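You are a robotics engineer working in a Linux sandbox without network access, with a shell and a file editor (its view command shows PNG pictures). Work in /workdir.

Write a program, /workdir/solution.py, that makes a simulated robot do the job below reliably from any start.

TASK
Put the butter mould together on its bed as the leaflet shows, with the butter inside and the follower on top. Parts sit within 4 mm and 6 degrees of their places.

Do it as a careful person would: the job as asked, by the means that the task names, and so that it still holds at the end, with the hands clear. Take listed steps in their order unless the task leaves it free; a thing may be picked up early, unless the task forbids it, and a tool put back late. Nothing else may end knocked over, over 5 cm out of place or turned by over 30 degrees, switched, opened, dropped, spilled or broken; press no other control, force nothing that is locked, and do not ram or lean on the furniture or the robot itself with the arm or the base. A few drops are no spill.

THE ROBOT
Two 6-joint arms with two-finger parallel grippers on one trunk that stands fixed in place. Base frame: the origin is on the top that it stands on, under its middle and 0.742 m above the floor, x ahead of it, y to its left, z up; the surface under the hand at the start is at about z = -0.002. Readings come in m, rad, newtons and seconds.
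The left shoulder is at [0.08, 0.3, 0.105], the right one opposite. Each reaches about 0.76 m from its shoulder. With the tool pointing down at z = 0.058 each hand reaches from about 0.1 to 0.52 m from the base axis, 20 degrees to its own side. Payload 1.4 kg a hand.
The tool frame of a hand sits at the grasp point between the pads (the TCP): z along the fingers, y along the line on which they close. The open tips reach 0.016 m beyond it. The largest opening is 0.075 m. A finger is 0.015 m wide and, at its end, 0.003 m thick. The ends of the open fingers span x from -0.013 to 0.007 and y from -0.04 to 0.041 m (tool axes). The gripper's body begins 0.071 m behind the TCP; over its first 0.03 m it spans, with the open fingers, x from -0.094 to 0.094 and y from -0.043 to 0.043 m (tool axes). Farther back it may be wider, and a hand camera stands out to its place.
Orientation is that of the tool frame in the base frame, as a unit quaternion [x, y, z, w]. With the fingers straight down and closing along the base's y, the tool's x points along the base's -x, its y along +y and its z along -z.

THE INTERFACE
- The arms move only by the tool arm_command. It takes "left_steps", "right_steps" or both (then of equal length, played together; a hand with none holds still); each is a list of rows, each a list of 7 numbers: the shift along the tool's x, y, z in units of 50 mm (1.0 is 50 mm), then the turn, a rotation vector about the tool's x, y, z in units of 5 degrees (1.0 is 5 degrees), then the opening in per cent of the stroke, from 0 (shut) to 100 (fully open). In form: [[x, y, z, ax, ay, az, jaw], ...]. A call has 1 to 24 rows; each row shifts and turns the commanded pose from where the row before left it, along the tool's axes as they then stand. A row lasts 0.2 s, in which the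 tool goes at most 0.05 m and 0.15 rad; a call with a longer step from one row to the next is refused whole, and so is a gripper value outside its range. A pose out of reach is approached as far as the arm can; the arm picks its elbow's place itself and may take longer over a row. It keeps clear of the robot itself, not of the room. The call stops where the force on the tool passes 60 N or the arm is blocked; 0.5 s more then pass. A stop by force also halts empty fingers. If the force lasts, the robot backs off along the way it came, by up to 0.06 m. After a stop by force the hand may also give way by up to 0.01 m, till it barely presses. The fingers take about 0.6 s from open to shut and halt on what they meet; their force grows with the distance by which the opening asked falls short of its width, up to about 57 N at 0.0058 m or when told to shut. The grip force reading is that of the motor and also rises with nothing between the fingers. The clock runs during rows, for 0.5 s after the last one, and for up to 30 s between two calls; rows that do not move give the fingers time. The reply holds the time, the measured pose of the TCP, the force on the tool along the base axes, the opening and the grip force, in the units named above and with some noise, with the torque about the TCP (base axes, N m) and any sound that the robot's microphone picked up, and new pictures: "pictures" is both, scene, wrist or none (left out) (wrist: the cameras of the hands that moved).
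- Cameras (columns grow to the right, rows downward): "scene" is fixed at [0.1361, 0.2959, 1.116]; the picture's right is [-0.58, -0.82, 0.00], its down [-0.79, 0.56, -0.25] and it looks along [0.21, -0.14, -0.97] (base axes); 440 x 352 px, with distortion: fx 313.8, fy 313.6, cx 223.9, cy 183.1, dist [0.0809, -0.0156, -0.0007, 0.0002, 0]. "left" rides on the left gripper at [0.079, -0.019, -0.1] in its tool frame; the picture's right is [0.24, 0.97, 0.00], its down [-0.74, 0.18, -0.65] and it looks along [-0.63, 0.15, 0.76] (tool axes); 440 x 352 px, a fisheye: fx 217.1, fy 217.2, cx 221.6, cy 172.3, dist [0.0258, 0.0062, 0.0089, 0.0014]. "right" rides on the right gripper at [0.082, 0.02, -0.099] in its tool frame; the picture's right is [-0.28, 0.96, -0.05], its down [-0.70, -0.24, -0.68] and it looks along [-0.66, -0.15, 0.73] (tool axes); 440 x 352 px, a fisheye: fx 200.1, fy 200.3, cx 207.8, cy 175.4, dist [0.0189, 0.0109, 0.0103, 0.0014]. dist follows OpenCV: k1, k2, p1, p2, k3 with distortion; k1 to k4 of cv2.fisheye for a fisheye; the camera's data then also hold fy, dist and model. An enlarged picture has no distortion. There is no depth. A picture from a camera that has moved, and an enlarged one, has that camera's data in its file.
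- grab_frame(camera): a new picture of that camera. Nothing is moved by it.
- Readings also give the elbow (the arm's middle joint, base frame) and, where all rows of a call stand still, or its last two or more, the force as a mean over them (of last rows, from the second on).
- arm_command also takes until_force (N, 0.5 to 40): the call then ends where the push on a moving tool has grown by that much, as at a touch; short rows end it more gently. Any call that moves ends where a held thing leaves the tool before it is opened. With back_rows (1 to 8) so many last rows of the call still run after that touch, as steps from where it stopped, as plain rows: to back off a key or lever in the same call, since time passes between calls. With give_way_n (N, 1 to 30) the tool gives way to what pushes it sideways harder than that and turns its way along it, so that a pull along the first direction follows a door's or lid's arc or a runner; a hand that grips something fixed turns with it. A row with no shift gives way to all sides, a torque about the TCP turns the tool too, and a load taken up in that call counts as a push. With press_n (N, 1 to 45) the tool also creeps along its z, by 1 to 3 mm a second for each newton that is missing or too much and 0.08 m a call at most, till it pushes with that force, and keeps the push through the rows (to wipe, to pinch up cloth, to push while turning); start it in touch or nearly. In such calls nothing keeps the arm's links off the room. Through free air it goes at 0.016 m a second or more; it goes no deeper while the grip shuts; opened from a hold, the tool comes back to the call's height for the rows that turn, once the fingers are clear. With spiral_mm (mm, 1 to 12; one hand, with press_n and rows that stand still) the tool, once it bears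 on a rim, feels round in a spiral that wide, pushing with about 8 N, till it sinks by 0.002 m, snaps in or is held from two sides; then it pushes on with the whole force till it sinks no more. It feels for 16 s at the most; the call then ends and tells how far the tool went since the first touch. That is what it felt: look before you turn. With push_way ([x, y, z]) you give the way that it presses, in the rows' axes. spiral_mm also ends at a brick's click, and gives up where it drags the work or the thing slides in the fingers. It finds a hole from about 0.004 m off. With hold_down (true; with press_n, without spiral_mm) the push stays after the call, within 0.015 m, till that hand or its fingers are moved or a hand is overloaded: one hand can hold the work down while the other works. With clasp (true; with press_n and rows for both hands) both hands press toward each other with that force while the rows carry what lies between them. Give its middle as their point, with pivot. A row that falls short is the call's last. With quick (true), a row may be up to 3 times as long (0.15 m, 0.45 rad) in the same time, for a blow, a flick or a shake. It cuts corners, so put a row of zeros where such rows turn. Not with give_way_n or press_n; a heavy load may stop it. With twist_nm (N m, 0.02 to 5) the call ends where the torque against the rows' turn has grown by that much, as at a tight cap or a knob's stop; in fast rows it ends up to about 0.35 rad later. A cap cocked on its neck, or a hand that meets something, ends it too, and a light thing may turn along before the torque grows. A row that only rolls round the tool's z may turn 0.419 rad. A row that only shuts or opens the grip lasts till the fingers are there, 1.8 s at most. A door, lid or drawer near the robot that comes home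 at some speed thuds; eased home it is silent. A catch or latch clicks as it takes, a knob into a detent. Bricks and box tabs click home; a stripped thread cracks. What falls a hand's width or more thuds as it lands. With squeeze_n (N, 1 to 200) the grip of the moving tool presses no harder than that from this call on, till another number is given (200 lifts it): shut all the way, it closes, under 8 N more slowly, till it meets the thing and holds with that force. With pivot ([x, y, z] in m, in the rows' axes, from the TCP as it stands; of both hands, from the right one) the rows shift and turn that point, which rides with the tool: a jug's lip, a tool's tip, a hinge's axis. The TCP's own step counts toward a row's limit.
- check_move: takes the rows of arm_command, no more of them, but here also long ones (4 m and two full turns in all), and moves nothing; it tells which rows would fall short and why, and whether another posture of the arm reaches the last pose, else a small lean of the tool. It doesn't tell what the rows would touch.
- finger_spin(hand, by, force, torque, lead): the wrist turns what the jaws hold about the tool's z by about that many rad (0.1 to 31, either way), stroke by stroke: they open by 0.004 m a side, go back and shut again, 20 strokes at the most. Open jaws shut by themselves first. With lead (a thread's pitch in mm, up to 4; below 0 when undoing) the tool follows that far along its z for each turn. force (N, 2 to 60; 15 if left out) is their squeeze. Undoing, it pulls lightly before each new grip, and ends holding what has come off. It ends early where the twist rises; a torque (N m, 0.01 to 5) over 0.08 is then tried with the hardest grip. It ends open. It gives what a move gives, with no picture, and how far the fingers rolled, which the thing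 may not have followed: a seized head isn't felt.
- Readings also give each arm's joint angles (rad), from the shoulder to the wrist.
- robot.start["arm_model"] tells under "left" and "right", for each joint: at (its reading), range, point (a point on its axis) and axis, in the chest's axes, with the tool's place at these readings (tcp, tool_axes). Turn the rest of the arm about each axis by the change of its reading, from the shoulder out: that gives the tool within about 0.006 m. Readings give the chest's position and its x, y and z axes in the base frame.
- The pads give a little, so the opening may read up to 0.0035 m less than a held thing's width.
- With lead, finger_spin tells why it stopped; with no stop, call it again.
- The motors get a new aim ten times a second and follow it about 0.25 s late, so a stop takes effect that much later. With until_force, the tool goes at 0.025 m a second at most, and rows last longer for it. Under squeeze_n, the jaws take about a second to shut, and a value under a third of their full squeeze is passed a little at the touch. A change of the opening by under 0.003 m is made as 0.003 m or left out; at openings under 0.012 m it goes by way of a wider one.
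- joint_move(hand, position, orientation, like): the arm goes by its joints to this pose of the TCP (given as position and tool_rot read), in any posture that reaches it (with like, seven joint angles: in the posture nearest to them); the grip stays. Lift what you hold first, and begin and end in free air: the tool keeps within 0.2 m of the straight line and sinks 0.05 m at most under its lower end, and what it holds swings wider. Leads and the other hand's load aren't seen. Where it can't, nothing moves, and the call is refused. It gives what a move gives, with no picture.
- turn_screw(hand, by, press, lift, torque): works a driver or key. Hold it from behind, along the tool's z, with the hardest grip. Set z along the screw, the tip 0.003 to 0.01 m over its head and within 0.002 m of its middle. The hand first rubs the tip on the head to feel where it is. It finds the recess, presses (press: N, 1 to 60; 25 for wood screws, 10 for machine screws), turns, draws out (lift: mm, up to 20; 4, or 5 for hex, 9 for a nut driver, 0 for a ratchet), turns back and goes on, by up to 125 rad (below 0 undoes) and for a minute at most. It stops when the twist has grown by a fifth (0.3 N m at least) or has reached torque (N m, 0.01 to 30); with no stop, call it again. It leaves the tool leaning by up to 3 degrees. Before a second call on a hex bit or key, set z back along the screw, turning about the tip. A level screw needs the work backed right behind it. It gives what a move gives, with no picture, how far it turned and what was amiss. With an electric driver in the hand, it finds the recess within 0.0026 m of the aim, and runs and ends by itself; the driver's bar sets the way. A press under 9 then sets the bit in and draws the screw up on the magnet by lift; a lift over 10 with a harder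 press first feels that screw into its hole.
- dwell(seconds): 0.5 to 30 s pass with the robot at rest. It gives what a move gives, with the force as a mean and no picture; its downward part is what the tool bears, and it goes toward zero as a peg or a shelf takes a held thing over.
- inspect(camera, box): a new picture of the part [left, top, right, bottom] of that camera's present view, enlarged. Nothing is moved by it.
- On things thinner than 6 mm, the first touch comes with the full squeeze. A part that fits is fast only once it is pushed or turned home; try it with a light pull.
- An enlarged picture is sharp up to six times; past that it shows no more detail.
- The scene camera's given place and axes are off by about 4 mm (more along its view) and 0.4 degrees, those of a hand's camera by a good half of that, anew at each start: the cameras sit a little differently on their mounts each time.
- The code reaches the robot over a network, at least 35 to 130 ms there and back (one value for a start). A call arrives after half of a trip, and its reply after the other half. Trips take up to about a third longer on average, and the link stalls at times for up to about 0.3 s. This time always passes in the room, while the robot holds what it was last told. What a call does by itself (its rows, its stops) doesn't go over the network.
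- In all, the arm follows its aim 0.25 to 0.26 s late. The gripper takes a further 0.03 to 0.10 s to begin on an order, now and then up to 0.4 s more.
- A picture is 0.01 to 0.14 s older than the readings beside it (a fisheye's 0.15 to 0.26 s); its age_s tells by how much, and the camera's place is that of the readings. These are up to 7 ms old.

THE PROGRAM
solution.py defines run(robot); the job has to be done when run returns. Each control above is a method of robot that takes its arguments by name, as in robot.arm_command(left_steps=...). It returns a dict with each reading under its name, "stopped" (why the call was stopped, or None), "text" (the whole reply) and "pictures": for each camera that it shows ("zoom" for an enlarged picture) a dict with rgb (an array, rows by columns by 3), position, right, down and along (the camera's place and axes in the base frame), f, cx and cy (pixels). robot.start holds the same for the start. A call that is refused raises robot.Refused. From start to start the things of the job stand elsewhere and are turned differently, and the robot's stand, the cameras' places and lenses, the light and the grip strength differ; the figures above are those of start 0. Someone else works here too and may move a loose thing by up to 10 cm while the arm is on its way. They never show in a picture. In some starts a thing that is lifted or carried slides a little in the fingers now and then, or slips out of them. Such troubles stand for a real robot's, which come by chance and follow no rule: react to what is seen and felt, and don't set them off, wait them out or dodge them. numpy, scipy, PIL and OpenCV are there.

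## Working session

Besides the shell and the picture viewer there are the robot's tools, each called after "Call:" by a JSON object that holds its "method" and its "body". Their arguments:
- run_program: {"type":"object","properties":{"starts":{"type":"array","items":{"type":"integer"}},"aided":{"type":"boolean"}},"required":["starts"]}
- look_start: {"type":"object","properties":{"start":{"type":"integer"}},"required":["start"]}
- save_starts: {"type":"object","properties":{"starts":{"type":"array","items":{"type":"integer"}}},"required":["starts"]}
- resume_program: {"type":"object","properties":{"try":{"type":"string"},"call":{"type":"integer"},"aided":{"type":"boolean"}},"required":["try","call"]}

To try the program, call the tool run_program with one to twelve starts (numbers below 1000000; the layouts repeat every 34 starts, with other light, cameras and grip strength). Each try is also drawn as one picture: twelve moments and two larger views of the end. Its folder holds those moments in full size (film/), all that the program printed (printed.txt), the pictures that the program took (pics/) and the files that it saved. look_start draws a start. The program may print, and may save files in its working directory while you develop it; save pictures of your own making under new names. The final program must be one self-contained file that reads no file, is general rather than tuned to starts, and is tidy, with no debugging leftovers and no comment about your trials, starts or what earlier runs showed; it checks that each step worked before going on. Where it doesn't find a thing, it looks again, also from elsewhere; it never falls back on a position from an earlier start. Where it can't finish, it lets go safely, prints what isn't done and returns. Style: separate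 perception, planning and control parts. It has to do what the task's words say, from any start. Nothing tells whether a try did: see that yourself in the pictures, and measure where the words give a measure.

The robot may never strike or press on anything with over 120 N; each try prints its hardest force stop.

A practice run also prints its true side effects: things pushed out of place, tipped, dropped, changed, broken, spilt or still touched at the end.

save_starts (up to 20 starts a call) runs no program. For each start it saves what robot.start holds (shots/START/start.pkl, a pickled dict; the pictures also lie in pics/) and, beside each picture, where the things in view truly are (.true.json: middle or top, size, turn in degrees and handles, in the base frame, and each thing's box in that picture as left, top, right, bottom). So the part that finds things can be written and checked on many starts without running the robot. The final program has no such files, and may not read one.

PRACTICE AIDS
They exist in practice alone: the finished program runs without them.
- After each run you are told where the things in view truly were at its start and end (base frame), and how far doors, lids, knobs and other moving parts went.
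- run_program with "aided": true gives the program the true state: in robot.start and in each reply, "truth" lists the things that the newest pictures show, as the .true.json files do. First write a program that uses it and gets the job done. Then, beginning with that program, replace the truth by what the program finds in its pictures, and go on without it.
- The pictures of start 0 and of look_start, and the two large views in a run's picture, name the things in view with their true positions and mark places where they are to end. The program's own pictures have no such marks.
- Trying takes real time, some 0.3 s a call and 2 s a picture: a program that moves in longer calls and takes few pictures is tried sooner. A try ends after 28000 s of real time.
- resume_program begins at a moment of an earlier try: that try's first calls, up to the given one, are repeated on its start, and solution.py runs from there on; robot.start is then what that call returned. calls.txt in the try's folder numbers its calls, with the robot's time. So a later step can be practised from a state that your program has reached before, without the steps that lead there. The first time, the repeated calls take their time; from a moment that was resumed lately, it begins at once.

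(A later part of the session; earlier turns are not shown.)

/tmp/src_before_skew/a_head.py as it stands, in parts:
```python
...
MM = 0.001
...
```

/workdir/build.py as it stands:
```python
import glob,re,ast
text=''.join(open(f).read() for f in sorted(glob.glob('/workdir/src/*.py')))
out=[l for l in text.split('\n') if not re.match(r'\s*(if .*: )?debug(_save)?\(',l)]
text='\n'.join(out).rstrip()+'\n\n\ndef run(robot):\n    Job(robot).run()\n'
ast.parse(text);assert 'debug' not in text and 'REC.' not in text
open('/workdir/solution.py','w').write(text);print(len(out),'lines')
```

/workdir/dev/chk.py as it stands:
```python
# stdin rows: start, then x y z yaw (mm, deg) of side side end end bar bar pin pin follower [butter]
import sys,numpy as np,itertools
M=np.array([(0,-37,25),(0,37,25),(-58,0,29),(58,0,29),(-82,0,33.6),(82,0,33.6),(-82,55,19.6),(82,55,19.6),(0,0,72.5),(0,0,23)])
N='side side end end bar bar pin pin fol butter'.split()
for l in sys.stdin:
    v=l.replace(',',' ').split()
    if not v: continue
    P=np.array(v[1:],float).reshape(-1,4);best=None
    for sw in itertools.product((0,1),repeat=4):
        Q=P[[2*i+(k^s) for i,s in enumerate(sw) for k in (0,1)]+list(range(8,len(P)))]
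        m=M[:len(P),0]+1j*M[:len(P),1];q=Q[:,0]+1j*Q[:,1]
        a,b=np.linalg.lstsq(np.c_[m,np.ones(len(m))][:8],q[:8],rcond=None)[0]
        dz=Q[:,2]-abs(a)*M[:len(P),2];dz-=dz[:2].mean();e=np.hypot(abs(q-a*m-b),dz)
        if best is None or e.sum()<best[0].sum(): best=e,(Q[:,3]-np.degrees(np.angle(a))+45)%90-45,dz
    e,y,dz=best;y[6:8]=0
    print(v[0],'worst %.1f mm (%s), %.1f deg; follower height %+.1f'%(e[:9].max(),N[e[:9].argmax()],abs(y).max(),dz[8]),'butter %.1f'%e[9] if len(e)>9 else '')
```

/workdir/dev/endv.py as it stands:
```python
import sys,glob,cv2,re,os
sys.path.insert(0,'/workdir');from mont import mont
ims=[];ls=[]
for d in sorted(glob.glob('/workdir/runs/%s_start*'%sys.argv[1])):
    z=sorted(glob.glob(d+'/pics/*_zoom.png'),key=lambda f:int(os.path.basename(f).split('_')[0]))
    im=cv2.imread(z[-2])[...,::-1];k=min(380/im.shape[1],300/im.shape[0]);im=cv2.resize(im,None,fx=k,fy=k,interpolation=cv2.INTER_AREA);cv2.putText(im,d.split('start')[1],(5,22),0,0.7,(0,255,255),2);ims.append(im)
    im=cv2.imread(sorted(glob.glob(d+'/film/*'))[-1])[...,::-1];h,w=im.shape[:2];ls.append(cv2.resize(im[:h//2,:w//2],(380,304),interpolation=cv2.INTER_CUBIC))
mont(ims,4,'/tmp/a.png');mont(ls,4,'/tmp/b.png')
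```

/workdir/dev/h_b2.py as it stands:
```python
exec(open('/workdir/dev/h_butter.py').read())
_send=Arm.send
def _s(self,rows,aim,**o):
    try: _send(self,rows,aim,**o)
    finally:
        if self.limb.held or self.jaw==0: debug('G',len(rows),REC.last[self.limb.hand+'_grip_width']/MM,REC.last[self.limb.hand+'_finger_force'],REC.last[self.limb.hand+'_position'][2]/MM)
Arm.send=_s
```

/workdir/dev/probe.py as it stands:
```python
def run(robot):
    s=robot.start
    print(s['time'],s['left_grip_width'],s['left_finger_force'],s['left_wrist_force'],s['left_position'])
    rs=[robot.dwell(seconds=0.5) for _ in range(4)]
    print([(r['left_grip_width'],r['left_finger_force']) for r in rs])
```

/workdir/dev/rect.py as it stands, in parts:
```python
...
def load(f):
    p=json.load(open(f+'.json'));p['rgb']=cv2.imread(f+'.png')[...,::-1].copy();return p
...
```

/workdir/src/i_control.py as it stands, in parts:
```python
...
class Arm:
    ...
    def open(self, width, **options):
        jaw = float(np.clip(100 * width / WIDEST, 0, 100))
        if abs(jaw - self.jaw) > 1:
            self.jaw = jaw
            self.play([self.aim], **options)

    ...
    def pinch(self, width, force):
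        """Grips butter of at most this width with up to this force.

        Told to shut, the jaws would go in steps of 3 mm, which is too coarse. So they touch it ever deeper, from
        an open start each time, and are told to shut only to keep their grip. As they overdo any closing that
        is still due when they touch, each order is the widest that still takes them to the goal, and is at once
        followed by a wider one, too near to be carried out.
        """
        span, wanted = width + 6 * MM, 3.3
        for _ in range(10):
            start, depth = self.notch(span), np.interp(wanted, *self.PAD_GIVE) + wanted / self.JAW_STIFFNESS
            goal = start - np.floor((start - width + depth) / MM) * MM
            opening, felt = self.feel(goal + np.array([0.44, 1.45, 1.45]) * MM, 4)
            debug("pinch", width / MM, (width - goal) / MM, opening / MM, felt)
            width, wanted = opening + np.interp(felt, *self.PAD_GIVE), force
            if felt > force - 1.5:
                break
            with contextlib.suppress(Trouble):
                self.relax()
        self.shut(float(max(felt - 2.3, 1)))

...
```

```bash
cd /workdir && python build.py >/dev/null; cmp solution.py final_088.py.txt; for s in 711 704; do echo == $s; grep -h " pinch \| shut \| G \|LEG\|look butter held\|TROUBLE\|STOPPED\|BRING" runs/089_start$s/log.txt | cut -c1-170; done; echo; grep -h " pinch \| shut \|LEG butter\|look butter held\|TROUBLE\|STOPPED\|released butter" runs/085_start676/log.txt | awk '/LEG butter/{p=1} p' | cut -c1-170 | head -60
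```

```text
== 711
43 82 LEG butter left 0.04 <-2.4 0.0 42.6 0.0 170.0 0.0> <350.8 492.4 0.9 -0.6 0.3 130.4> <359.5 194.9 42.2 0.0 0.0 39.8>
73 155 pinch 51.31 1.33 50.30 1.90
90 180 pinch 51.25 2.89 49.20 4.60
107 205 pinch 51.30 3.10 49.00 5.12
108 207 G 3 49.00 4.80 43.20
109 209 G 1 49.00 5.00 43.20
109 209 shut 49.00 5.00
110 212 G 5 49.00 5.10 79.60
113 214 look butter held 3 0.56 375 0.89 1.00 all 0.54 body [0.12 -0.08 -0.04 -0.13 0.07 -0.11] hand [-0.53 -0.14 -0.33 0.06 0.17 -0.15]
113 215 BRING False 0.02 <-3.5 -0.1 42.6 0.3 170.0 0.1> <359.5 194.9 42.2 0.0 0.0 39.8>
114 225 G 19 49.00 5.00 135.00
118 230 look butter held 4 0.59 417 0.89 1.00 all 0.57 body [0.16 0.22 -0.09 0.27 -0.02 0.03] hand [-0.77 0.77 -0.39 0.12 0.12 -0.01]
119 233 G 2 49.00 4.90 137.20
120 236 G 3 49.00 4.90 122.70
121 238 G 2 49.00 5.00 123.60
125 242 look butter held 4 0.61 415 0.89 1.00 all 0.57 body [-0.01 -0.02 -0.03 -0.05 -0.05 0.01] hand [-0.30 -0.00 -0.06 0.07 -0.03 -0.08]
126 245 G 2 49.00 4.70 123.50
127 247 G 3 49.00 5.10 116.60
128 249 G 2 49.00 4.90 111.30
129 251 G 3 49.00 5.10 105.50
130 253 G 3 49.00 5.00 95.80
131 256 G 3 49.00 4.90 89.00
132 258 G 3 49.00 5.10 82.00
133 260 G 2 49.00 4.50 82.20
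137 265 look butter held 4 0.59 433 0.86 1.00 all 0.56 body [0.00 -0.10 0.00 -0.10 -0.05 -0.03] hand [1.01 -0.72 -0.62 0.08 -0.02 0.26]
145 277 shut 59.10 0.20
147 279 shut 75.00 0.10
== 704
43 77 LEG butter right 0.58 <-4.9 0.0 40.7 0.0 150.0 0.0> <376.6 159.4 -2.3 1.1 -2.9 60.3> <333.5 -214.0 35.1 0.0 0.0 100.6>
77 151 pinch 50.41 1.41 49.10 0.57
94 174 pinch 49.39 3.23 47.30 5.30
95 176 G 3 47.30 5.30 54.00
96 177 G 1 47.30 5.40 54.00
96 177 shut 47.30 5.40
97 180 G 6 47.30 6.00 91.10
100 183 look butter held 3 0.32 285 0.80 0.99 all 0.32 body [-3.62 -2.12 1.05 -1.17 2.04 -1.07] hand [-2.34 -0.42 -0.78 -0.06 -0.15 -0.09]
100 183 BRING False 0.72 <-0.5 -2.5 41.8 -0.7 147.2 3.1> <333.5 -214.0 35.1 0.0 0.0 100.6>
101 192 G 17 47.30 5.40 128.40
105 197 look butter held 4 0.58 419 0.88 1.00 all 0.60 body [3.66 -2.26 -1.99 0.87 -2.21 0.82] hand [2.59 -3.62 1.79 -0.64 -0.07 0.05]
106 200 G 2 47.30 5.50 137.20
107 202 G 3 47.30 5.50 125.60
108 204 G 2 47.30 4.90 124.10
109 206 G 2 47.30 5.70 124.50
113 210 look butter held 4 0.60 409 0.90 1.00 all 0.60 body [-0.04 -0.08 -0.07 -0.00 0.02 -0.09] hand [0.15 1.15 0.22 -0.20 0.11 0.07]
114 213 G 2 47.30 5.10 124.70
115 215 G 3 47.30 5.00 117.20
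116 217 G 3 47.30 5.30 113.00
117 219 G 3 47.30 5.00 105.70
118 220 G 3 47.30 5.40 98.40
119 223 G 3 47.30 5.00 92.30
120 225 G 3 47.30 5.40 83.70
121 226 G 2 47.30 5.50 83.60
125 230 look butter held 4 0.62 419 0.88 1.00 all 0.60 body [-0.11 0.03 0.05 0.06 0.04 0.03] hand [0.84 0.71 0.49 -0.15 0.03 0.16]
133 243 shut 75.00 0.00
135 245 shut 57.10 0.00

1084 2327 LEG butter right 6.53 <-6.8 0.0 33.9 0.0 130.0 0.0> <687.9 -133.5 -2.9 -3.6 -1.1 33.0> <290.0 140.0 -3.1 0.0 0.0 0.0>
1115 2368 pinch 55.86 1.54 54.70 2.10
1132 2386 pinch 55.75 2.95 53.60 4.62
1149 2403 pinch 55.71 3.03 53.52 4.72
1166 2422 pinch 55.66 3.12 53.50 4.88
1183 2441 pinch 55.67 3.17 53.50 5.12
1185 2443 shut 53.50 5.80
1193 2454 look butter held 3 0.63 232 0.96 1.00 all 0.63 body [1.17 -1.38 -1.75 -0.02 -3.25 0.34] hand [0.21 -0.30 -0.18 0.09 0.05 0.09]
1195 2473 STOPPED stopped in row 12 (right hand): the held thing left the tool; the commanded pose is now the measured one
1195 2473 TROUBLE stopped in row 12 (right hand): the held thing left the tool; the commanded pose is now the measured one
1197 2475 shut 75.10 0.20
1199 2476 shut 0.00 40.80
1224 2505 LEG butter left 1.83 <3.7 0.0 49.3 177.3 0.0 -31.3> <289.4 133.9 -2.7 0.2 0.8 178.6> <317.7 -20.9 58.0 0.0 0.0 171.5>
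1254 2550 pinch 55.86 1.94 54.40 1.62
1271 2567 pinch 55.21 2.89 53.10 4.53
1288 2585 pinch 55.17 3.01 52.90 4.50
1305 2603 pinch 54.96 2.96 52.90 5.15
1322 2621 pinch 55.13 3.21 52.85 4.60
1339 2638 pinch 54.95 3.07 52.75 5.22
1356 2656 pinch 55.00 3.20 52.70 5.12
1373 2676 pinch 54.93 3.13 52.70 5.25
1390 2693 pinch 54.96 3.16 52.70 5.25
1407 2710 pinch 54.96 3.16 52.70 5.40
1410 2714 shut 52.70 4.90
1416 2722 look butter held 4 0.56 509 0.96 1.00 all 0.55 body [-1.10 -1.73 0.10 -0.24 1.23 -0.27] hand [-0.02 0.08 0.11 0.00 0.09 -0.04]
1423 2739 look butter held 4 0.54 503 0.90 1.00 all 0.53 body [0.28 0.12 0.15 0.22 -0.17 0.02] hand [-0.12 0.19 -0.31 0.23 0.07 -0.02]
1430 2751 look butter held 4 0.56 508 0.90 1.00 all 0.53 body [-0.01 0.00 -0.06 0.05 0.03 0.06] hand [0.56 -0.71 -0.37 0.04 0.00 0.16]
1443 2774 look butter held 4 0.44 374 0.80 0.93 all 0.47 body [-0.31 -0.14 -0.02 -0.10 0.04 0.21] hand [-0.31 0.35 -0.10 0.06 0.07 -0.15]
1449 2784 released butter [[[2.52 -1.71 0.07] 1.74]]
1451 2787 shut 62.80 0.10
1453 2789 shut 75.10 0.10
```

```bash
cd /workdir && cat > solution.py <<'EOF'
def run(robot):
    s = robot.start
    print(s["time"], s["left_grip_width"], s["left_finger_force"], s["left_wrist_force"], s["left_position"],
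          [(r["left_grip_width"], r["left_finger_force"]) for r in (robot.dwell(seconds=0.5) for _ in range(4))])
EOF
sed -n '795,816p;1018,1040p' runs/088_start711/calls.txt | tr '\n' ';'
```

```text
795 900.2 s arm_command;796 901.3 s dwell;797 902.5 s dwell;798 903.6 s dwell;799 904.7 s dwell;800 906.0 s arm_command;801 906.8 s arm_command;802 908.5 s arm_command;803 908.6 s grab_frame;804 908.7 s inspect;805 908.9 s inspect;806 912.1 s arm_command;807 913.1 s arm_command;808 914.0 s arm_command;809 914.8 s arm_command;810 915.6 s arm_command;811 916.7 s arm_command;812 917.5 s arm_command;813 920.9 s arm_command;814 922.1 s arm_command;815 925.5 s arm_command;816 925.6 s grab_frame;1018 1137.6 s arm_command;1019 1138.7 s dwell;1020 1139.7 s arm_command;1021 1140.9 s dwell;1022 1142.6 s arm_command;1023 1143.7 s dwell;1024 1144.9 s dwell;1025 1146.0 s dwell;1026 1147.1 s dwell;1027 1148.2 s arm_command;1028 1149.6 s arm_command;1029 1150.5 s arm_command;1030 1153.8 s arm_command;1031 1154.8 s arm_command;1032 1155.7 s arm_command;1033 1156.7 s arm_command;1034 1157.6 s arm_command;1035 1160.2 s arm_command;1036 1161.5 s arm_command;1037 1164.4 s arm_command;1038 1164.5 s grab_frame;1039 1164.7 s inspect;1040 1164.8 s inspect;
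```

Call:
{"method": "resume_program", "body": {"try": "088_start711", "call": 1026}}

```text
start 711: the program ran to its end; ended at 1152 s after 4 calls; force stops 0; side effects: bm butter broken; the hand isn't clear of bm butter; picture: runs/090_start711/film.png
truly, at the start (base frame, m): long mould side middle [0.508, 0.051, 0.032], turned -154.0 degrees; short mould end middle [0.53, 0.128, 0.028], turned 26.0 degrees; tie bar middle [0.265, 0.024, 0.007], turned -143.0 degrees; brass pin middle [0.427, 0.381, 0.002], turned 102.0 degrees; long mould side middle [0.529, 0.007, 0.032], turned -154.0 degrees; short mould end middle [0.434, 0.082, 0.028], turned 26.0 degrees; tie bar middle [0.14, -0.047, 0.007], turned -125.0 degrees; brass pin middle [0.216, 0.293, 0.002], turned 147.0 degrees; butter pat middle [0.354, 0.496, 0.018], turned -50.0 degrees; knobbed follower middle [0.649, 0.319, 0.029], turned 85.0 degrees; marble slab middle [0.601, 0.277, -0.001], turned -107.0 degrees; buttermilk jug middle [0.171, -0.421, 0.1], turned 46.0 degrees; board holder middle [0.506, 0.056, 0.004], turned -154.0 degrees; pin holder middle [0.172, 0.128, 0.011], turned -146.0 degrees
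truly, at the end (base frame, m): long mould side middle [0.338, 0.225, 0.041], turned -140.0 degrees; short mould end middle [0.318, 0.161, 0.045], turned -50.0 degrees; tie bar middle [0.422, 0.248, 0.05], turned -140.0 degrees; brass pin middle [0.334, 0.104, 0.036], turned 28.0 degrees; long mould side middle [0.385, 0.169, 0.041], turned 40.0 degrees; short mould end middle [0.405, 0.232, 0.045], turned -50.0 degrees; tie bar middle [0.299, 0.146, 0.05], turned -140.0 degrees; brass pin middle [0.457, 0.206, 0.036], turned 52.0 degrees; butter pat middle [0.365, 0.44, 0.018], turned -61.0 degrees; knobbed follower middle [0.649, 0.319, 0.029], turned 85.0 degrees; marble slab middle [0.601, 0.277, -0.001], turned -107.0 degrees; board holder middle [0.506, 0.056, 0.004], turned -154.0 degrees; pin holder middle [0.172, 0.128, 0.011], turned -146.0 degrees
1147.1 0.0493 0.0 [0.0, 0.1, 0.0] [0.3651, 0.4438, 0.0498] [(0.0493, 0.0), (0.0493, 0.1), (0.0493, 0.0), (0.0493, 0.1)]
```

```bash
cd /workdir && cp solution.py /tmp/probe.py; cp final_088.py.txt solution.py
```

```text
(no output)
```

```bash
cd /workdir && python - <<'EOF'
import json,glob,numpy as np
for f in sorted(glob.glob('runs/079*/deep.json')):
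    D=json.load(open(f));print(f)
    print(' '.join('%d:d%.1f/%+.1f/%.0f%s'%(o,W-g,b[0]-g,b[1],'S'*b[2]) for o,W,g,a,b in D if b[1]<3 or b[1]>8.5))
    for v in range(4): print(v,' '.join('%.1f/%.1f'%(W-g,b[1]) for o,W,g,a,b in D if o==v))
EOF
grep -h "^CFG" runs/079*/solution.py | head -1; python - <<'EOF'
L=[l.split() for l in open('/workdir/runs/088_start711/calls.txt')]
t={int(l[0]):float(l[1]) for l in L}
for end in list(range(765,800,17))+list(range(873,1027,17))+list(range(1094,1248,17)):
    print(end,' '.join('%s%.1f'%(L[n-1][-1][0],t[n]-t[n-1]) for n in range(end-15,end+2) if L[n-1][-1][0]=='a'))
EOF
```

```text
runs/079_start366/deep.json
0:d2.0/+0.4/3 1:d3.3/-0.2/11 2:d3.4/+1.6/0 3:d2.8/+0.0/1 0:d3.3/+0.5/3 2:d3.0/+3.2/0
0 2.0/2.5 3.1/5.2 3.1/5.1 3.1/5.1 2.9/5.0 3.1/5.7 3.1/5.2 3.3/2.7 3.2/4.9 2.9/4.9 3.2/5.2 3.2/5.4 3.2/5.4 3.2/5.2 3.0/4.5 3.1/4.8 2.9/4.9 3.2/5.5 3.3/5.2 3.2/5.2 3.2/4.9 3.2/5.5
1 3.4/5.2 3.3/5.4 3.3/5.6 3.3/10.8 3.2/5.5 3.4/5.7 3.4/5.1 3.0/3.8 3.3/5.0 3.2/5.0 3.2/5.4 3.3/5.2 3.3/5.7 3.2/5.4 3.1/5.2 3.1/5.3 3.2/5.3 3.3/5.2 3.2/5.3 3.3/5.3 3.2/5.5 3.3/5.5
2 3.4/7.0 3.4/7.3 3.4/7.7 3.4/8.3 3.3/7.2 3.5/7.4 3.4/0.1 3.0/0.4 3.3/7.2 3.2/7.8 3.3/7.8 3.3/8.1 3.4/7.8 3.3/7.3 3.2/7.7 3.2/7.2 3.3/7.7 3.3/8.2 3.3/7.5 3.3/7.6 3.3/7.5 3.3/7.3
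3 2.8/4.4 2.7/4.9 2.7/4.8 2.9/7.8 2.8/4.5 2.9/4.8 2.8/0.6 3.1/4.4 2.6/4.2 2.9/4.6 2.9/4.7 2.9/4.8 2.9/4.7 2.7/4.6 2.8/4.4 2.6/4.3 2.9/4.7 2.9/5.0 2.8/5.0 2.9/4.6 2.8/4.7 2.7/4.8
runs/079_start367/deep.json
0:d1.0/+0.6/2 2:d3.3/+1.5/0 3:d2.6/-0.1/0 0:d3.0/+0.4/2 2:d3.2/+1.2/0 3:d2.9/+0.4/2 0:d2.7/+0.4/2 1:d2.6/+1.4/2 2:d3.1/+2.7/0 2:d3.2/+0.5/0 3:d2.9/+0.6/3 2:d3.4/+1.2/0
0 1.0/2.0 3.2/5.0 3.3/6.0 3.0/2.5 3.1/4.8 2.7/2.5 3.1/4.3 2.9/3.8 3.4/5.3 2.9/4.0 3.1/5.5 3.0/5.2 3.1/5.0 3.0/5.2 3.1/5.2 3.1/5.8 3.1/5.4 3.1/5.5 3.1/5.5 3.1/5.4 3.0/4.8 3.0/5.8
1 3.1/3.3 3.2/5.0 3.2/5.6 2.7/3.5 3.3/5.5 2.6/2.0 3.2/4.8 3.0/4.3 3.5/5.0 3.0/4.5 3.2/5.7 3.2/5.1 3.1/5.7 3.3/5.4 3.2/5.5 3.2/5.7 3.2/5.7 3.2/5.3 3.2/5.4 3.2/5.4 3.2/4.9 3.2/5.8
2 3.0/4.2 3.1/6.3 3.3/0.1 2.8/4.5 3.2/0.1 3.1/0.1 3.2/0.1 3.0/4.8 3.4/0.2 3.2/4.8 3.2/3.9 3.1/4.5 3.1/7.5 3.3/4.9 3.2/5.1 3.2/4.6 3.2/4.3 3.1/5.1 3.2/5.4 3.2/7.5 3.1/4.5 3.3/7.5
3 3.0/4.5 3.5/6.1 2.6/0.1 3.0/4.7 2.9/2.1 2.9/4.3 2.9/2.8 3.2/5.6 3.1/3.1 3.1/5.2 2.7/4.3 3.1/5.0 2.7/4.7 3.2/5.2 3.0/5.3 3.0/5.8 2.9/5.6 3.0/5.3 3.1/5.4 2.7/4.3 2.9/5.2 2.7/4.2
CFG={"hook":"h_var2.py","steps":0,"n":88,"d":3.55,"V":[[6,0,[0.44,1.45,1.45]],[1.6,0,[0.44,1.45,1.45]],[6,0.6,[3.4,1.1,1.45,1.45]],[6,0,[0.35,1.45,1.45]]]}
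765 a1.2 a1.0 a1.0 a1.0 a1.0 a1.5 a1.0
782 a1.2 a1.1 a1.1 a1.0 a1.0 a1.5 a1.0
799 a1.0 a1.0 a1.1 a1.1 a1.0 a1.2 a1.3
873 a1.3 a1.1 a1.0 a1.0 a1.0 a1.4 a1.1
890 a1.0 a1.0 a1.0 a1.0 a1.0 a1.3 a1.2
907 a1.1 a1.0 a1.0 a1.0 a1.1 a1.4 a1.0
924 a1.2 a1.0 a1.1 a1.0 a1.1 a1.4 a1.1
941 a1.2 a1.0 a1.0 a1.1 a1.0 a1.2 a1.1
958 a1.2 a1.0 a1.0 a1.0 a1.0 a1.2 a1.0
975 a1.1 a1.1 a1.1 a1.0 a1.1 a1.4 a1.1
992 a1.2 a1.0 a1.1 a1.1 a1.0 a1.5 a1.0
1009 a1.1 a1.1 a1.2 a1.0 a1.0 a1.3 a1.0
1026 a1.3 a1.0 a1.0 a1.1 a1.0 a1.7 a1.1
1094 a1.3 a1.1 a1.1 a1.0 a1.0 a1.3 a1.1
1111 a1.0 a1.1 a1.5 a1.0 a1.0 a1.2 a1.1
1128 a1.2 a1.0 a1.0 a1.0 a1.6 a1.5 a1.0
1145 a1.2 a1.0 a1.1 a1.1 a1.1 a1.5 a1.0
1162 a1.4 a1.0 a1.0 a1.1 a1.5 a1.4 a1.1
1179 a1.4 a1.1 a1.0 a1.1 a1.0 a1.4 a1.1
1196 a1.2 a1.0 a1.0 a1.1 a1.0 a1.4 a1.0
1213 a1.2 a1.0 a1.0 a1.1 a1.1 a1.4 a1.1
1230 a1.2 a1.0 a1.0 a1.1 a1.0 a1.5 a1.1
1247 a1.2 a1.0 a1.0 a1.0 a1.1 a1.4 a1.0
```

```bash
cd /workdir && for f in $(grep -l " LIFT " runs/*/log.txt); do echo "== $f"; grep -h " LIFT skew" $f | awk '{ if ($10=="up") printf "[s%s F%.1f/%.1f/%.1f sl%s] ", $5,$9,$12,$17,($18=="slide"?$19:$15 $18); else printf "[s%s F%.1f LEFT] ",$5,$9}'; echo; done | cut -c1-900; python - <<'EOF'
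import glob,re
rows=[]
for f in sorted(glob.glob('/workdir/runs/0[6-8]*/log.txt')):
    L=open(f).read().split('\n')
    if any(' LIFT ' in l for l in L): continue
    for i,l in enumerate(L):
        if ' pinch ' in l and not any(' pinch ' in m for m in L[i+1:i+5]):
            out=[]
            for m in L[i+1:i+90]:
                if 'look butter held' in m: out.append('%.0f'%float(m.split('body [')[1].split()[2]))
                if 'TROUBLE' in m: out.append('TROUBLE:'+m.split('TROUBLE')[1][:45]);break
                if 'released butter' in m: break
            print(f.split('/')[-2].replace('_start','_'),l.split()[-1],','.join(out),end=' | ')
EOF
```

```text
== runs/047_start345/log.txt

== runs/048_start345/log.txt

== runs/058_start345/log.txt

== runs/058_start377/log.txt

== runs/058_start379/log.txt

== runs/059_start345/log.txt

== runs/059_start366/log.txt

== runs/059_start379/log.txt

== runs/061_start362/log.txt
[s19 F8.1/5.0/4.2 sl-3.63] [s10 F5.2/4.3/3.8 sl-1.33] [s0 F6.5 LEFT] 
== runs/061_start366/log.txt
[s0 F7.8/8.0/7.7 sl-0.14] [s10 F7.8/17.6/9.0 sl-18.39] [s10 F9.0/9.1/8.8 sl-11.98] [s10 F7.9/7.8/7.5 sl-5.62] [s10 F5.6 LEFT] [s10 F9.1/6.8/6.8 sl1.43] [s10 F5.5 LEFT] [s10 F6.9/6.6/8.0 sl-2.59] [s10 F5.7/6.6/7.3 sl-3.51] [s19 F7.2 LEFT] [s10 F6.9 LEFT] [s19 F7.3 LEFT] [s10 F6.3 LEFT] [s19 F6.0 LEFT] [s10 F5.2 LEFT] [s19 F6.7 LEFT] 
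== runs/061_start367/log.txt
[s0 F5.5/5.0/5.1 sl0.14] [s0 F8.2/4.1/3.1 sl-11.54] [s0 F8.3/7.6/7.9 sl-0.52] [s0 F8.6/8.4/8.4 sl-0.57] [s0 F8.9/8.9/8.5 sl0.00] [s0 F7.2/7.6/7.3 sl1.36] [s0 F7.9/7.9/8.0 sl-0.03] [s0 F8.0/7.9/8.1 sl1.55] [s10 F6.5/6.9/7.1 sl-2.27] 
065_410 5.03 0,-0,-0,-0 | 065_417 8.35 0,0,-0,TROUBLE: stopped in row 3 (left hand): the held thing | 065_417 6.15 0,-0,0,0 | 065_430 5.45 -3 | 065_430 8.22 -1 | 065_430 7.45 -0,1,0,-0 | 065_434 5.30 0,0,0,-0 | 065_435 5.05 -0,0,0,-0 | 065_438 5.42 TROUBLE: the right hand is held up | 065_444 5.30 -2,0,0,-0 | 065_464 5.08 -0,0,-0,0,-0,0,0 | 066_479 5.17 0,-6,0,-0 | 066_481 5.40 0,-0,-0,0 | 066_481 5.45 -0,0,-0,0 | 066_485 5.03 -0,-0,1,0 | 066_489 5.70 -1,-0,0,-0 | 066_490 5.27 0,-0,-0,0 | 066_498 5.12 -0,-0,0,0 | 066_498 5.05 0,-0,-0,0 | 066_500 5.25 0,0,-0,1 | 066_502 5.38 -0,0,-0,0 | 066_506 5.15 TROUBLE: the right hand is held up | 067_510 8.60 -1,0,-0,1 | 067_511 5.93 -0,0,0,0 | 067_521 5.28 0,-4,0,-0 | 067_525 5.40 0,-0,-0,0 | 067_529 6.00 0,0,-0,1 | 067_530 5.07 -0,-0,-0,0 | 067_531 6.00 -0,-0,0,0 | 067_537 5.28 TROUBLE: the left hand is held up | 067_538 6.00 -0,0,0,0 | 068_546 5.12 -0,-2,-0,0 | 068_546 5.35 -1,0,-0,-0 | 068_548 5.25 0,-0,0,0 | 068_550 8.18 -0,0,0,0 | 068_550 10.32 -0,0,0,-2 | 068_551 5.38 -0,-0,0,0 | 068_552 7.95 -1,1,1,-0 | 068_553 5.55 -0,0,-0,-0 | 068_556 6.38 0,-0,-0,0 | 068_560 5.40 -0,-0,-0,0 | 068_562 6.88 -0,0,0,-1 | 080_634 5.75 -1,0,-0,-0 | 080_638 5.03 -0,0,-0,0 | 085_668 5.28 1,1,0,0 | 085_668 5.72 1,-6,-0,-0,-7 | 085_676 5.12 -2,TROUBLE: stopped in row 12 (right hand): the held thi | 085_676 5.40 0,0,-0,-0 | 087_670 5.45 3,-2,-0,-1 | 089_704 5.30 1,-2,-0,0 | 089_711 5.12 -0,-0,-0,0 | 
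```

```bash
cd /workdir && python - <<'EOF'
def sub(f,a,b):
    s=open(f).read();assert s.count(a)==1,(f,a,s.count(a));open(f,'w').write(s.replace(a,b))
f='src/i_control.py'
sub(f,'span, wanted = width + 6 * MM, 3.3','span, wanted, enough = width + 6 * MM, 3.3, force - 1.5')
sub(f,'''            if felt > force - 1.5:
                break
''','''            if felt > enough:
                break
            if felt > 4:        # each firm touch may leave a dent, so a little less will do the next time
                enough -= 0.3
''')
EOF
python build.py && python dev/flake.py && cp solution.py final_091.py.txt && diff final_088.py.txt solution.py; rm -rf runs/088*/pics runs/089*/pics runs/090*/pics
```

```text
3336 lines
unused attrs set()
unused defs {'pin', 'follower'}
unused globals set()
2817c2817
<         span, wanted = width + 6 * MM, 3.3
---
>         span, wanted, enough = width + 6 * MM, 3.3, force - 1.5
2823c2823
<             if felt > force - 1.5:
---
>             if felt > enough:
2824a2825,2826
>             if felt > 4:        # each firm touch may leave a dent, so a little less will do the next time
>                 enough -= 0.3
```

Call:
{"method": "run_program", "body": {"starts": [712,713,714,715,716,717,718,719,720,721]}}

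```text
start 712: the program ran to its end; ended at 947 s after 850 calls; force stops 0; side effects: none; picture: runs/091_start712/film.png
truly, at the start (base frame, m): 
truly, at the end (base frame, m): 
The mould is put together.

start 713: the program ran to its end; ended at 1178 s after 1067 calls; force stops 1, the hardest at 77 N; side effects: none; picture: runs/091_start713/film.png
truly, at the start (base frame, m): 
truly, at the end (base frame, m): 
The mould is put together.

start 714: the program ran to its end; ended at 958 s after 941 calls; force stops 0; side effects: none; picture: runs/091_start714/film.png
truly, at the start (base frame, m): long mould side middle [0.53, 0.126, 0.035], turned -115.0 degrees; short mould end middle [0.498, 0.201, 0.031], turned 65.0 degrees; tie bar middle [0.141, -0.07, 0.009], turned -106.0 degrees; brass pin middle [0.285, 0.274, 0.004], turned 174.0 degrees; long mould side middle [0.575, 0.105, 0.035], turned -115.0 degrees; short mould end middle [0.452, 0.103, 0.031], turned 65.0 degrees; tie bar middle [0.257, 0.051, 0.009], turned 103.0 degrees; brass pin middle [0.113, 0.034, 0.005], turned -179.0 degrees; butter pat middle [0.61, 0.346, 0.028], turned -19.0 degrees; knobbed follower middle [0.464, 0.41, 0.024], turned 131.0 degrees; buttermilk jug middle [0.3, -0.432, 0.103], turned 82.0 degrees; marble slab middle [0.583, 0.341, 0.002], turned -124.0 degrees; board holder middle [0.525, 0.128, 0.007], turned -115.0 degrees
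truly, at the end (base frame, m): long mould side middle [0.344, 0.258, 0.044], turned -129.0 degrees; short mould end middle [0.41, 0.279, 0.048], turned -39.0 degrees; tie bar middle [0.321, 0.172, 0.053], turned -129.0 degrees; brass pin middle [0.364, 0.138, 0.039], turned 84.0 degrees; long mould side middle [0.401, 0.212, 0.044], turned 51.0 degrees; short mould end middle [0.337, 0.19, 0.048], turned 141.0 degrees; tie bar middle [0.424, 0.298, 0.053], turned -129.0 degrees; brass pin middle [0.467, 0.264, 0.039], turned -5.0 degrees; knobbed follower middle [0.371, 0.235, 0.091], turned 51.0 degrees; buttermilk jug middle [0.3, -0.432, 0.103], turned 82.0 degrees; marble slab middle [0.583, 0.341, 0.002], turned -124.0 degrees; pin holder middle [0.157, 0.131, 0.019], turned -155.0 degrees
The mould is put together.

start 715: the program ran to its end; ended at 354 s after 268 calls; force stops 0; side effects: none; picture: runs/091_start715/film.png
truly, at the start (base frame, m): long mould side middle [0.572, 0.14, 0.036], turned -109.0 degrees; short mould end middle [0.529, 0.216, 0.032], turned 71.0 degrees; tie bar middle [0.146, 0.189, 0.009], turned 151.0 degrees; brass pin middle [0.429, 0.287, 0.018], turned -179.0 degrees; long mould side middle [0.622, 0.122, 0.036], turned -109.0 degrees; short mould end middle [0.491, 0.106, 0.032], turned 71.0 degrees; tie bar middle [0.396, -0.023, 0.009], turned 98.0 degrees; brass pin middle [0.278, -0.141, 0.004], turned 3.0 degrees; butter pat middle [0.481, 0.501, 0.029], turned -140.0 degrees; knobbed follower middle [0.294, 0.483, 0.024], turned 180.0 degrees; buttermilk jug middle [0.593, -0.369, 0.101], turned 83.0 degrees; marble slab middle [0.443, 0.465, 0.001], turned -118.0 degrees; board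 holder middle [0.566, 0.142, 0.006], turned -109.0 degrees; pin holder middle [0.216, 0.037, 0.013], turned -49.0 degrees; butter mould leaflet middle [0.709, 0.499, 0.127], turned -108.0 degrees
truly, at the end (base frame, m): long mould side middle [0.284, 0.216, 0.046], turned -99.0 degrees; short mould end middle [0.529, 0.216, 0.032], turned 71.0 degrees; tie bar middle [0.146, 0.189, 0.009], turned 151.0 degrees; brass pin middle [0.429, 0.287, 0.018], turned -179.0 degrees; long mould side middle [0.615, 0.125, 0.037], turned -109.0 degrees; short mould end middle [0.491, 0.106, 0.032], turned 71.0 degrees; tie bar middle [0.396, -0.023, 0.009], turned 98.0 degrees; brass pin middle [0.278, -0.141, 0.004], turned 3.0 degrees; butter pat middle [0.481, 0.501, 0.029], turned -140.0 degrees; knobbed follower middle [0.294, 0.483, 0.024], turned 180.0 degrees; marble slab middle [0.443, 0.465, 0.001], turned -118.0 degrees; buttermilk jug middle [0.593, -0.369, 0.101], turned 83.0 degrees; pin holder middle [0.216, 0.037, 0.013], turned -49.0 degrees; butter mould leaflet middle [0.709, 0.499, 0.127], turned -108.0 degrees
Stopped: the hands cannot get at what comes next.
Not in place: side, end, bar, pin, butter, follower.

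start 716: the program ran to its end; ended at 1329 s after 1377 calls; force stops 0; side effects: none; picture: runs/091_start716/film.png
truly, at the start (base frame, m): long mould side middle [0.378, -0.191, 0.037], turned 174.0 degrees; short mould end middle [0.444, -0.131, 0.033], turned 171.0 degrees; tie bar middle [0.403, 0.258, 0.009], turned -137.0 degrees; brass pin middle [0.255, 0.202, 0.004], turned 169.0 degrees; long mould side middle [0.372, -0.244, 0.037], turned 174.0 degrees; short mould end middle [0.327, -0.118, 0.033], turned 172.0 degrees; tie bar middle [0.148, -0.039, 0.009], turned 179.0 degrees; brass pin middle [0.1, 0.003, 0.004], turned -3.0 degrees; butter pat middle [0.68, -0.047, 0.025], turned -175.0 degrees; knobbed follower middle [0.642, 0.185, 0.025], turned -9.0 degrees; board holder middle [0.379, -0.184, 0.006], turned 174.0 degrees; pin holder middle [0.209, 0.082, 0.02], turned 155.0 degrees; marble slab middle [0.696, 0.047, 0.0], turned 145.0 degrees; butter mould leaflet middle [0.821, -0.248, 0.127], turned -176.0 degrees
truly, at the end (base frame, m): long mould side middle [0.42, 0.091, 0.046], turned -177.0 degrees; short mould end middle [0.484, 0.055, 0.051], turned 93.0 degrees; tie bar middle [0.51, 0.057, 0.056], turned -177.0 degrees; brass pin middle [0.337, -0.012, 0.041], turned 31.0 degrees; long mould side middle [0.424, 0.012, 0.046], turned 3.0 degrees; short mould end middle [0.359, 0.048, 0.051], turned -87.0 degrees; tie bar middle [0.335, 0.048, 0.056], turned -177.0 degrees; brass pin middle [0.513, -0.003, 0.041], turned -118.0 degrees; knobbed follower middle [0.42, 0.051, 0.097], turned 3.0 degrees; board holder middle [0.379, -0.184, 0.006], turned 174.0 degrees; pin holder middle [0.209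, 0.082, 0.02], turned 155.0 degrees
The mould is put together.

start 717: the program ran to its end; ended at 936 s after 836 calls; force stops 0; side effects: none; picture: runs/091_start717/film.png
truly, at the start (base frame, m): long mould side middle [0.465, 0.093, 0.032], turned -98.0 degrees; short mould end middle [0.409, 0.159, 0.028], turned -98.0 degrees; tie bar middle [0.395, -0.252, 0.005], turned -83.0 degrees; brass pin middle [0.4, -0.158, -0.001], turned 79.0 degrees; long mould side middle [0.518, 0.086, 0.032], turned -98.0 degrees; short mould end middle [0.393, 0.044, 0.028], turned 82.0 degrees; tie bar middle [0.422, -0.079, 0.005], turned 75.0 degrees; brass pin middle [0.25, -0.069, -0.001], turned 73.0 degrees; butter pat middle [0.448, 0.305, 0.024], turned -100.0 degrees; knobbed follower middle [0.308, 0.368, 0.02], turned -72.0 degrees; marble slab middle [0.427, 0.369, -0.004], turned -100.0 degrees; buttermilk jug middle [0.542, -0.431, 0.097], turned 55.0 degrees; board holder middle [0.459, 0.094, 0.002], turned -98.0 degrees; butter mould leaflet middle [0.722, 0.387, 0.123], turned -99.0 degrees; pin holder middle [0.123, -0.028, 0.015], turned -104.0 degrees
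truly, at the end (base frame, m): long mould side middle [0.245, 0.14, 0.042], turned -104.0 degrees; short mould end middle [0.298, 0.19, 0.046], turned -14.0 degrees; tie bar middle [0.304, 0.214, 0.051], turned -104.0 degrees; brass pin middle [0.361, 0.199, 0.037], turned 71.0 degrees; long mould side middle [0.32, 0.121, 0.042], turned 75.0 degrees; short mould end middle [0.268, 0.072, 0.046], turned 166.0 degrees; tie bar middle [0.261, 0.047, 0.051], turned -105.0 degrees; brass pin middle [0.318, 0.031, 0.037], turned 117.0 degrees; knobbed follower middle [0.283, 0.131, 0.092], turned -105.0 degrees; marble slab middle [0.427, 0.369, -0.004], turned -100.0 degrees; buttermilk jug middle [0.542, -0.431, 0.097], turned 55.0 degrees; pin holder middle [0.123, -0.028, 0.015], turned -104.0 degrees; board holder middle [0.459, 0.094, 0.002], turned -98.0 degrees
The mould is put together.

start 718: the program ran to its end; ended at 959 s after 883 calls; force stops 0; side effects: none; picture: runs/091_start718/film.png
truly, at the start (base frame, m): long mould side middle [0.474, 0.049, 0.034], turned -144.0 degrees; short mould end middle [0.482, 0.13, 0.03], turned 36.0 degrees; tie bar middle [0.284, 0.015, 0.009], turned 55.0 degrees; brass pin middle [0.184, 0.069, 0.004], turned 147.0 degrees; long mould side middle [0.503, 0.01, 0.034], turned -144.0 degrees; short mould end middle [0.394, 0.066, 0.03], turned 36.0 degrees; tie bar middle [0.295, -0.157, 0.009], turned -130.0 degrees; brass pin middle [0.133, 0.168, 0.004], turned 149.0 degrees; butter pat middle [0.35, 0.378, 0.019], turned -166.0 degrees; knobbed follower middle [0.502, 0.45, 0.023], turned -154.0 degrees; marble slab middle [0.563, 0.333, 0.001], turned -79.0 degrees; board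 holder middle [0.471, 0.054, 0.006], turned -144.0 degrees; buttermilk jug middle [0.192, -0.477, 0.102], turned 106.0 degrees; pin holder middle [0.128, 0.09, 0.013], turned -138.0 degrees
truly, at the end (base frame, m): long mould side middle [0.31, 0.223, 0.043], turned -138.0 degrees; short mould end middle [0.293, 0.158, 0.047], turned -47.0 degrees; tie bar middle [0.394, 0.251, 0.052], turned -137.0 degrees; brass pin middle [0.311, 0.101, 0.038], turned -97.0 degrees; long mould side middle [0.359, 0.17, 0.043], turned 42.0 degrees; short mould end middle [0.377, 0.234, 0.047], turned -48.0 degrees; tie bar middle [0.275, 0.142, 0.052], turned -138.0 degrees; brass pin middle [0.431, 0.21, 0.038], turned 40.0 degrees; knobbed follower middle [0.334, 0.197, 0.09], turned -138.0 degrees; buttermilk jug middle [0.192, -0.477, 0.102], turned 106.0 degrees; marble slab middle [0.563, 0.333, 0.001], turned -79.0 degrees; board holder middle [0.471, 0.054, 0.006], turned -144.0 degrees
The mould is put together.

start 719: the program ran to its end; ended at 1310 s after 1159 calls; force stops 0; side effects: none; picture: runs/091_start719/film.png
truly, at the start (base frame, m): long mould side middle [0.5, -0.03, 0.03], turned -84.0 degrees; short mould end middle [0.431, 0.019, 0.025], turned 96.0 degrees; tie bar middle [0.477, -0.229, 0.003], turned 50.0 degrees; brass pin middle [0.16, -0.122, -0.002], turned -119.0 degrees; long mould side middle [0.551, -0.025, 0.03], turned -84.0 degrees; short mould end middle [0.443, -0.092, 0.025], turned 96.0 degrees; tie bar middle [0.406, -0.312, 0.003], turned -106.0 degrees; brass pin middle [0.192, -0.312, -0.002], turned 164.0 degrees; butter pat middle [0.233, 0.228, 0.014], turned -22.0 degrees; knobbed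 follower middle [0.14, 0.022, 0.018], turned 79.0 degrees; marble slab middle [0.387, 0.192, -0.005], turned -70.0 degrees; butter mould leaflet middle [0.633, 0.335, 0.113], turned -93.0 degrees; pin holder middle [0.151, -0.174, 0.007], turned -66.0 degrees; board holder middle [0.494, -0.03, 0.0], turned -84.0 degrees; buttermilk jug middle [0.707, -0.498, 0.096], turned 117.0 degrees
truly, at the end (base frame, m): long mould side middle [0.254, -0.038, 0.039], turned -87.0 degrees; short mould end middle [0.29, 0.022, 0.043], turned -178.0 degrees; tie bar middle [0.287, 0.047, 0.048], turned -87.0 degrees; brass pin middle [0.351, -0.118, 0.034], turned -144.0 degrees; long mould side middle [0.329, -0.035, 0.039], turned 92.0 degrees; short mould end middle [0.294, -0.096, 0.043], turned 2.0 degrees; tie bar middle [0.295, -0.12, 0.048], turned -87.0 degrees; brass pin middle [0.344, 0.05, 0.034], turned 62.0 degrees; knobbed follower middle [0.292, -0.038, 0.087], turned 93.0 degrees; pin holder middle [0.151, -0.176, 0.007], turned -66.0 degrees; marble slab middle [0.387, 0.192, -0.005], turned -70.0 degrees; board holder middle [0.494, -0.03, 0.0], turned -84.0 degrees; butter mould leaflet middle [0.633, 0.335, 0.113], turned -93.0 degrees
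The mould is put together.

start 720: the program ran to its end; ended at 935 s after 1005 calls; force stops 0; side effects: none; picture: runs/091_start720/film.png
truly, at the start (base frame, m): long mould side middle [0.528, -0.018, 0.035], turned -138.0 degrees; short mould end middle [0.528, 0.059, 0.031], turned 44.0 degrees; tie bar middle [0.32, -0.062, 0.011], turned -121.0 degrees; brass pin middle [0.428, 0.318, 0.006], turned -93.0 degrees; long mould side middle [0.559, -0.053, 0.035], turned -138.0 degrees; short mould end middle [0.451, -0.009, 0.031], turned 42.0 degrees; tie bar middle [0.22, 0.255, 0.011], turned 134.0 degrees; brass pin middle [0.113, 0.121, 0.006], turned 56.0 degrees; butter pat middle [0.58, 0.252, 0.027], turned 151.0 degrees; knobbed follower middle [0.345, 0.435, 0.024], turned -77.0 degrees; marble slab middle [0.537, 0.308, 0.004], turned -112.0 degrees; buttermilk jug middle [0.376, -0.496, 0.105], turned 65.0 degrees; board holder middle [0.524, -0.014, 0.008], turned -138.0 degrees; pin holder middle [0.056, 0.11, 0.015], turned -114.0 degrees; butter mould leaflet middle [0.811, 0.267, 0.136], turned -128.0 degrees
truly, at the end (base frame, m): long mould side middle [0.298, 0.167, 0.044], turned -126.0 degrees; short mould end middle [0.359, 0.191, 0.047], turned -36.0 degrees; tie bar middle [0.37, 0.209, 0.052], turned -127.0 degrees; brass pin middle [0.412, 0.178, 0.039], turned 25.0 degrees; long mould side middle [0.355, 0.127, 0.044], turned 54.0 degrees; short mould end middle [0.295, 0.102, 0.047], turned -36.0 degrees; tie bar middle [0.281, 0.085, 0.052], turned -125.0 degrees; brass pin middle [0.323, 0.055, 0.039], turned -168.0 degrees; knobbed follower middle [0.327, 0.146, 0.088], turned -126.0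 degrees; buttermilk jug middle [0.376, -0.496, 0.105], turned 65.0 degrees; marble slab middle [0.537, 0.308, 0.004], turned -112.0 degrees; board holder middle [0.525, -0.013, 0.008], turned -137.0 degrees
The mould is put together.

start 721: the program ran to its end; ended at 935 s after 853 calls; force stops 0; side effects: none; picture: runs/091_start721/film.png
truly, at the start (base frame, m): long mould side middle [0.511, -0.026, 0.031], turned -91.0 degrees; short mould end middle [0.453, 0.027, 0.027], turned 89.0 degrees; tie bar middle [0.154, 0.003, 0.006], turned 121.0 degrees; brass pin middle [0.511, -0.213, 0.002], turned -176.0 degrees; long mould side middle [0.558, -0.027, 0.031], turned -91.0 degrees; short mould end middle [0.451, -0.076, 0.027], turned 89.0 degrees; tie bar middle [0.406, -0.323, 0.006], turned -80.0 degrees; brass pin middle [0.343, -0.208, 0.002], turned -113.0 degrees; butter pat middle [0.364, 0.295, 0.021], turned 123.0 degrees; knobbed follower middle [0.181, 0.225, 0.02], turned -136.0 degrees; marble slab middle [0.34, 0.187, -0.001], turned -151.0 degrees; butter mould leaflet middle [0.634, 0.324, 0.133], turned -93.0 degrees; pin holder middle [0.196, -0.21, 0.01], turned -98.0 degrees; board holder middle [0.505, -0.026, 0.003], turned -91.0 degrees; buttermilk jug middle [0.673, -0.546, 0.1], turned 147.0 degrees
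truly, at the end (base frame, m): long mould side middle [0.266, -0.028, 0.039], turned -90.0 degrees; short mould end middle [0.302, -0.082, 0.043], turned -180.0 degrees; tie bar middle [0.3, 0.05, 0.048], turned -90.0 degrees; brass pin middle [0.354, -0.105, 0.035], turned 95.0 degrees; long mould side middle [0.337, -0.027, 0.039], turned 90.0 degrees; short mould end middle [0.302, 0.027, 0.043], turned 0.0 degrees; tie bar middle [0.301, -0.105, 0.048], turned -90.0 degrees; brass pin middle [0.353, 0.05, 0.035], turned 124.0 degrees; knobbed follower middle [0.301, -0.028, 0.084], turned -90.0 degrees; pin holder middle [0.196, -0.21, 0.01], turned -98.0 degrees; marble slab middle [0.34, 0.186, -0.001], turned -151.0 degrees; butter mould leaflet middle [0.634, 0.324, 0.133], turned -93.0 degrees; board holder middle [0.505, -0.026, 0.003], turned -91.0 degrees
The mould is put together.
```

```bash
cd /workdir && cmp solution.py final_091.py.txt && python dev/chk.py <<'EOF'
714 344 258 44 -129 401 212 44 51 410 279 48 -39 337 190 48 141 321 172 53 -129 424 298 53 -129 364 138 39 84 467 264 39 -5 371 235 91 51
716 420 91 46 -177 424 12 46 3 484 55 51 93 359 48 51 -87 510 57 56 -177 335 48 56 -177 337 -12 41 31 513 -3 41 -118 420 51 97 3
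717 245 140 42 -104 320 121 42 75 298 190 46 -14 268 72 46 166 304 214 51 -104 261 47 51 -105 361 199 37 71 318 31 37 117 283 131 92 -105
718 310 223 43 -138 359 170 43 42 293 158 47 -47 377 234 47 -48 394 251 52 -137 275 142 52 -138 311 101 38 -97 431 210 38 40 334 197 90 -138
719 254 -38 39 -87 329 -35 39 92 290 22 43 -178 294 -96 43 2 287 47 48 -87 295 -120 48 -87 351 -118 34 -144 344 50 34 62 292 -38 87 93
720 298 167 44 -126 355 127 44 54 359 191 47 -36 295 102 47 -36 370 209 52 -127 281 85 52 -125 412 178 39 25 323 55 39 -168 327 146 88 -126
721 266 -28 39 -90 337 -27 39 90 302 -82 43 -180 302 27 43 0 300 50 48 -90 301 -105 48 -90 354 -105 35 95 353 50 35 124 301 -28 84 -90
EOF
python dev/endv.py 091; python - <<'EOF'
import cv2,numpy as np
ims=[cv2.imread('/workdir/runs/091_start%d/film.png'%s)[600:] for s in (712,713)]
cv2.imwrite('/tmp/c.png',np.vstack(ims))
EOF
```

```text
714 worst 1.9 mm (fol), 0.2 deg; follower height -0.1 
716 worst 2.1 mm (fol), 0.0 deg; follower height +0.0 
717 worst 1.4 mm (pin), 0.5 deg; follower height -0.1 
718 worst 1.1 mm (fol), 0.7 deg; follower height +0.2 
719 worst 1.6 mm (fol), 0.5 deg; follower height -0.5 
720 worst 1.4 mm (end), 1.2 deg; follower height -0.3 
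721 worst 1.3 mm (bar), 0.3 deg; follower height +0.1 
```

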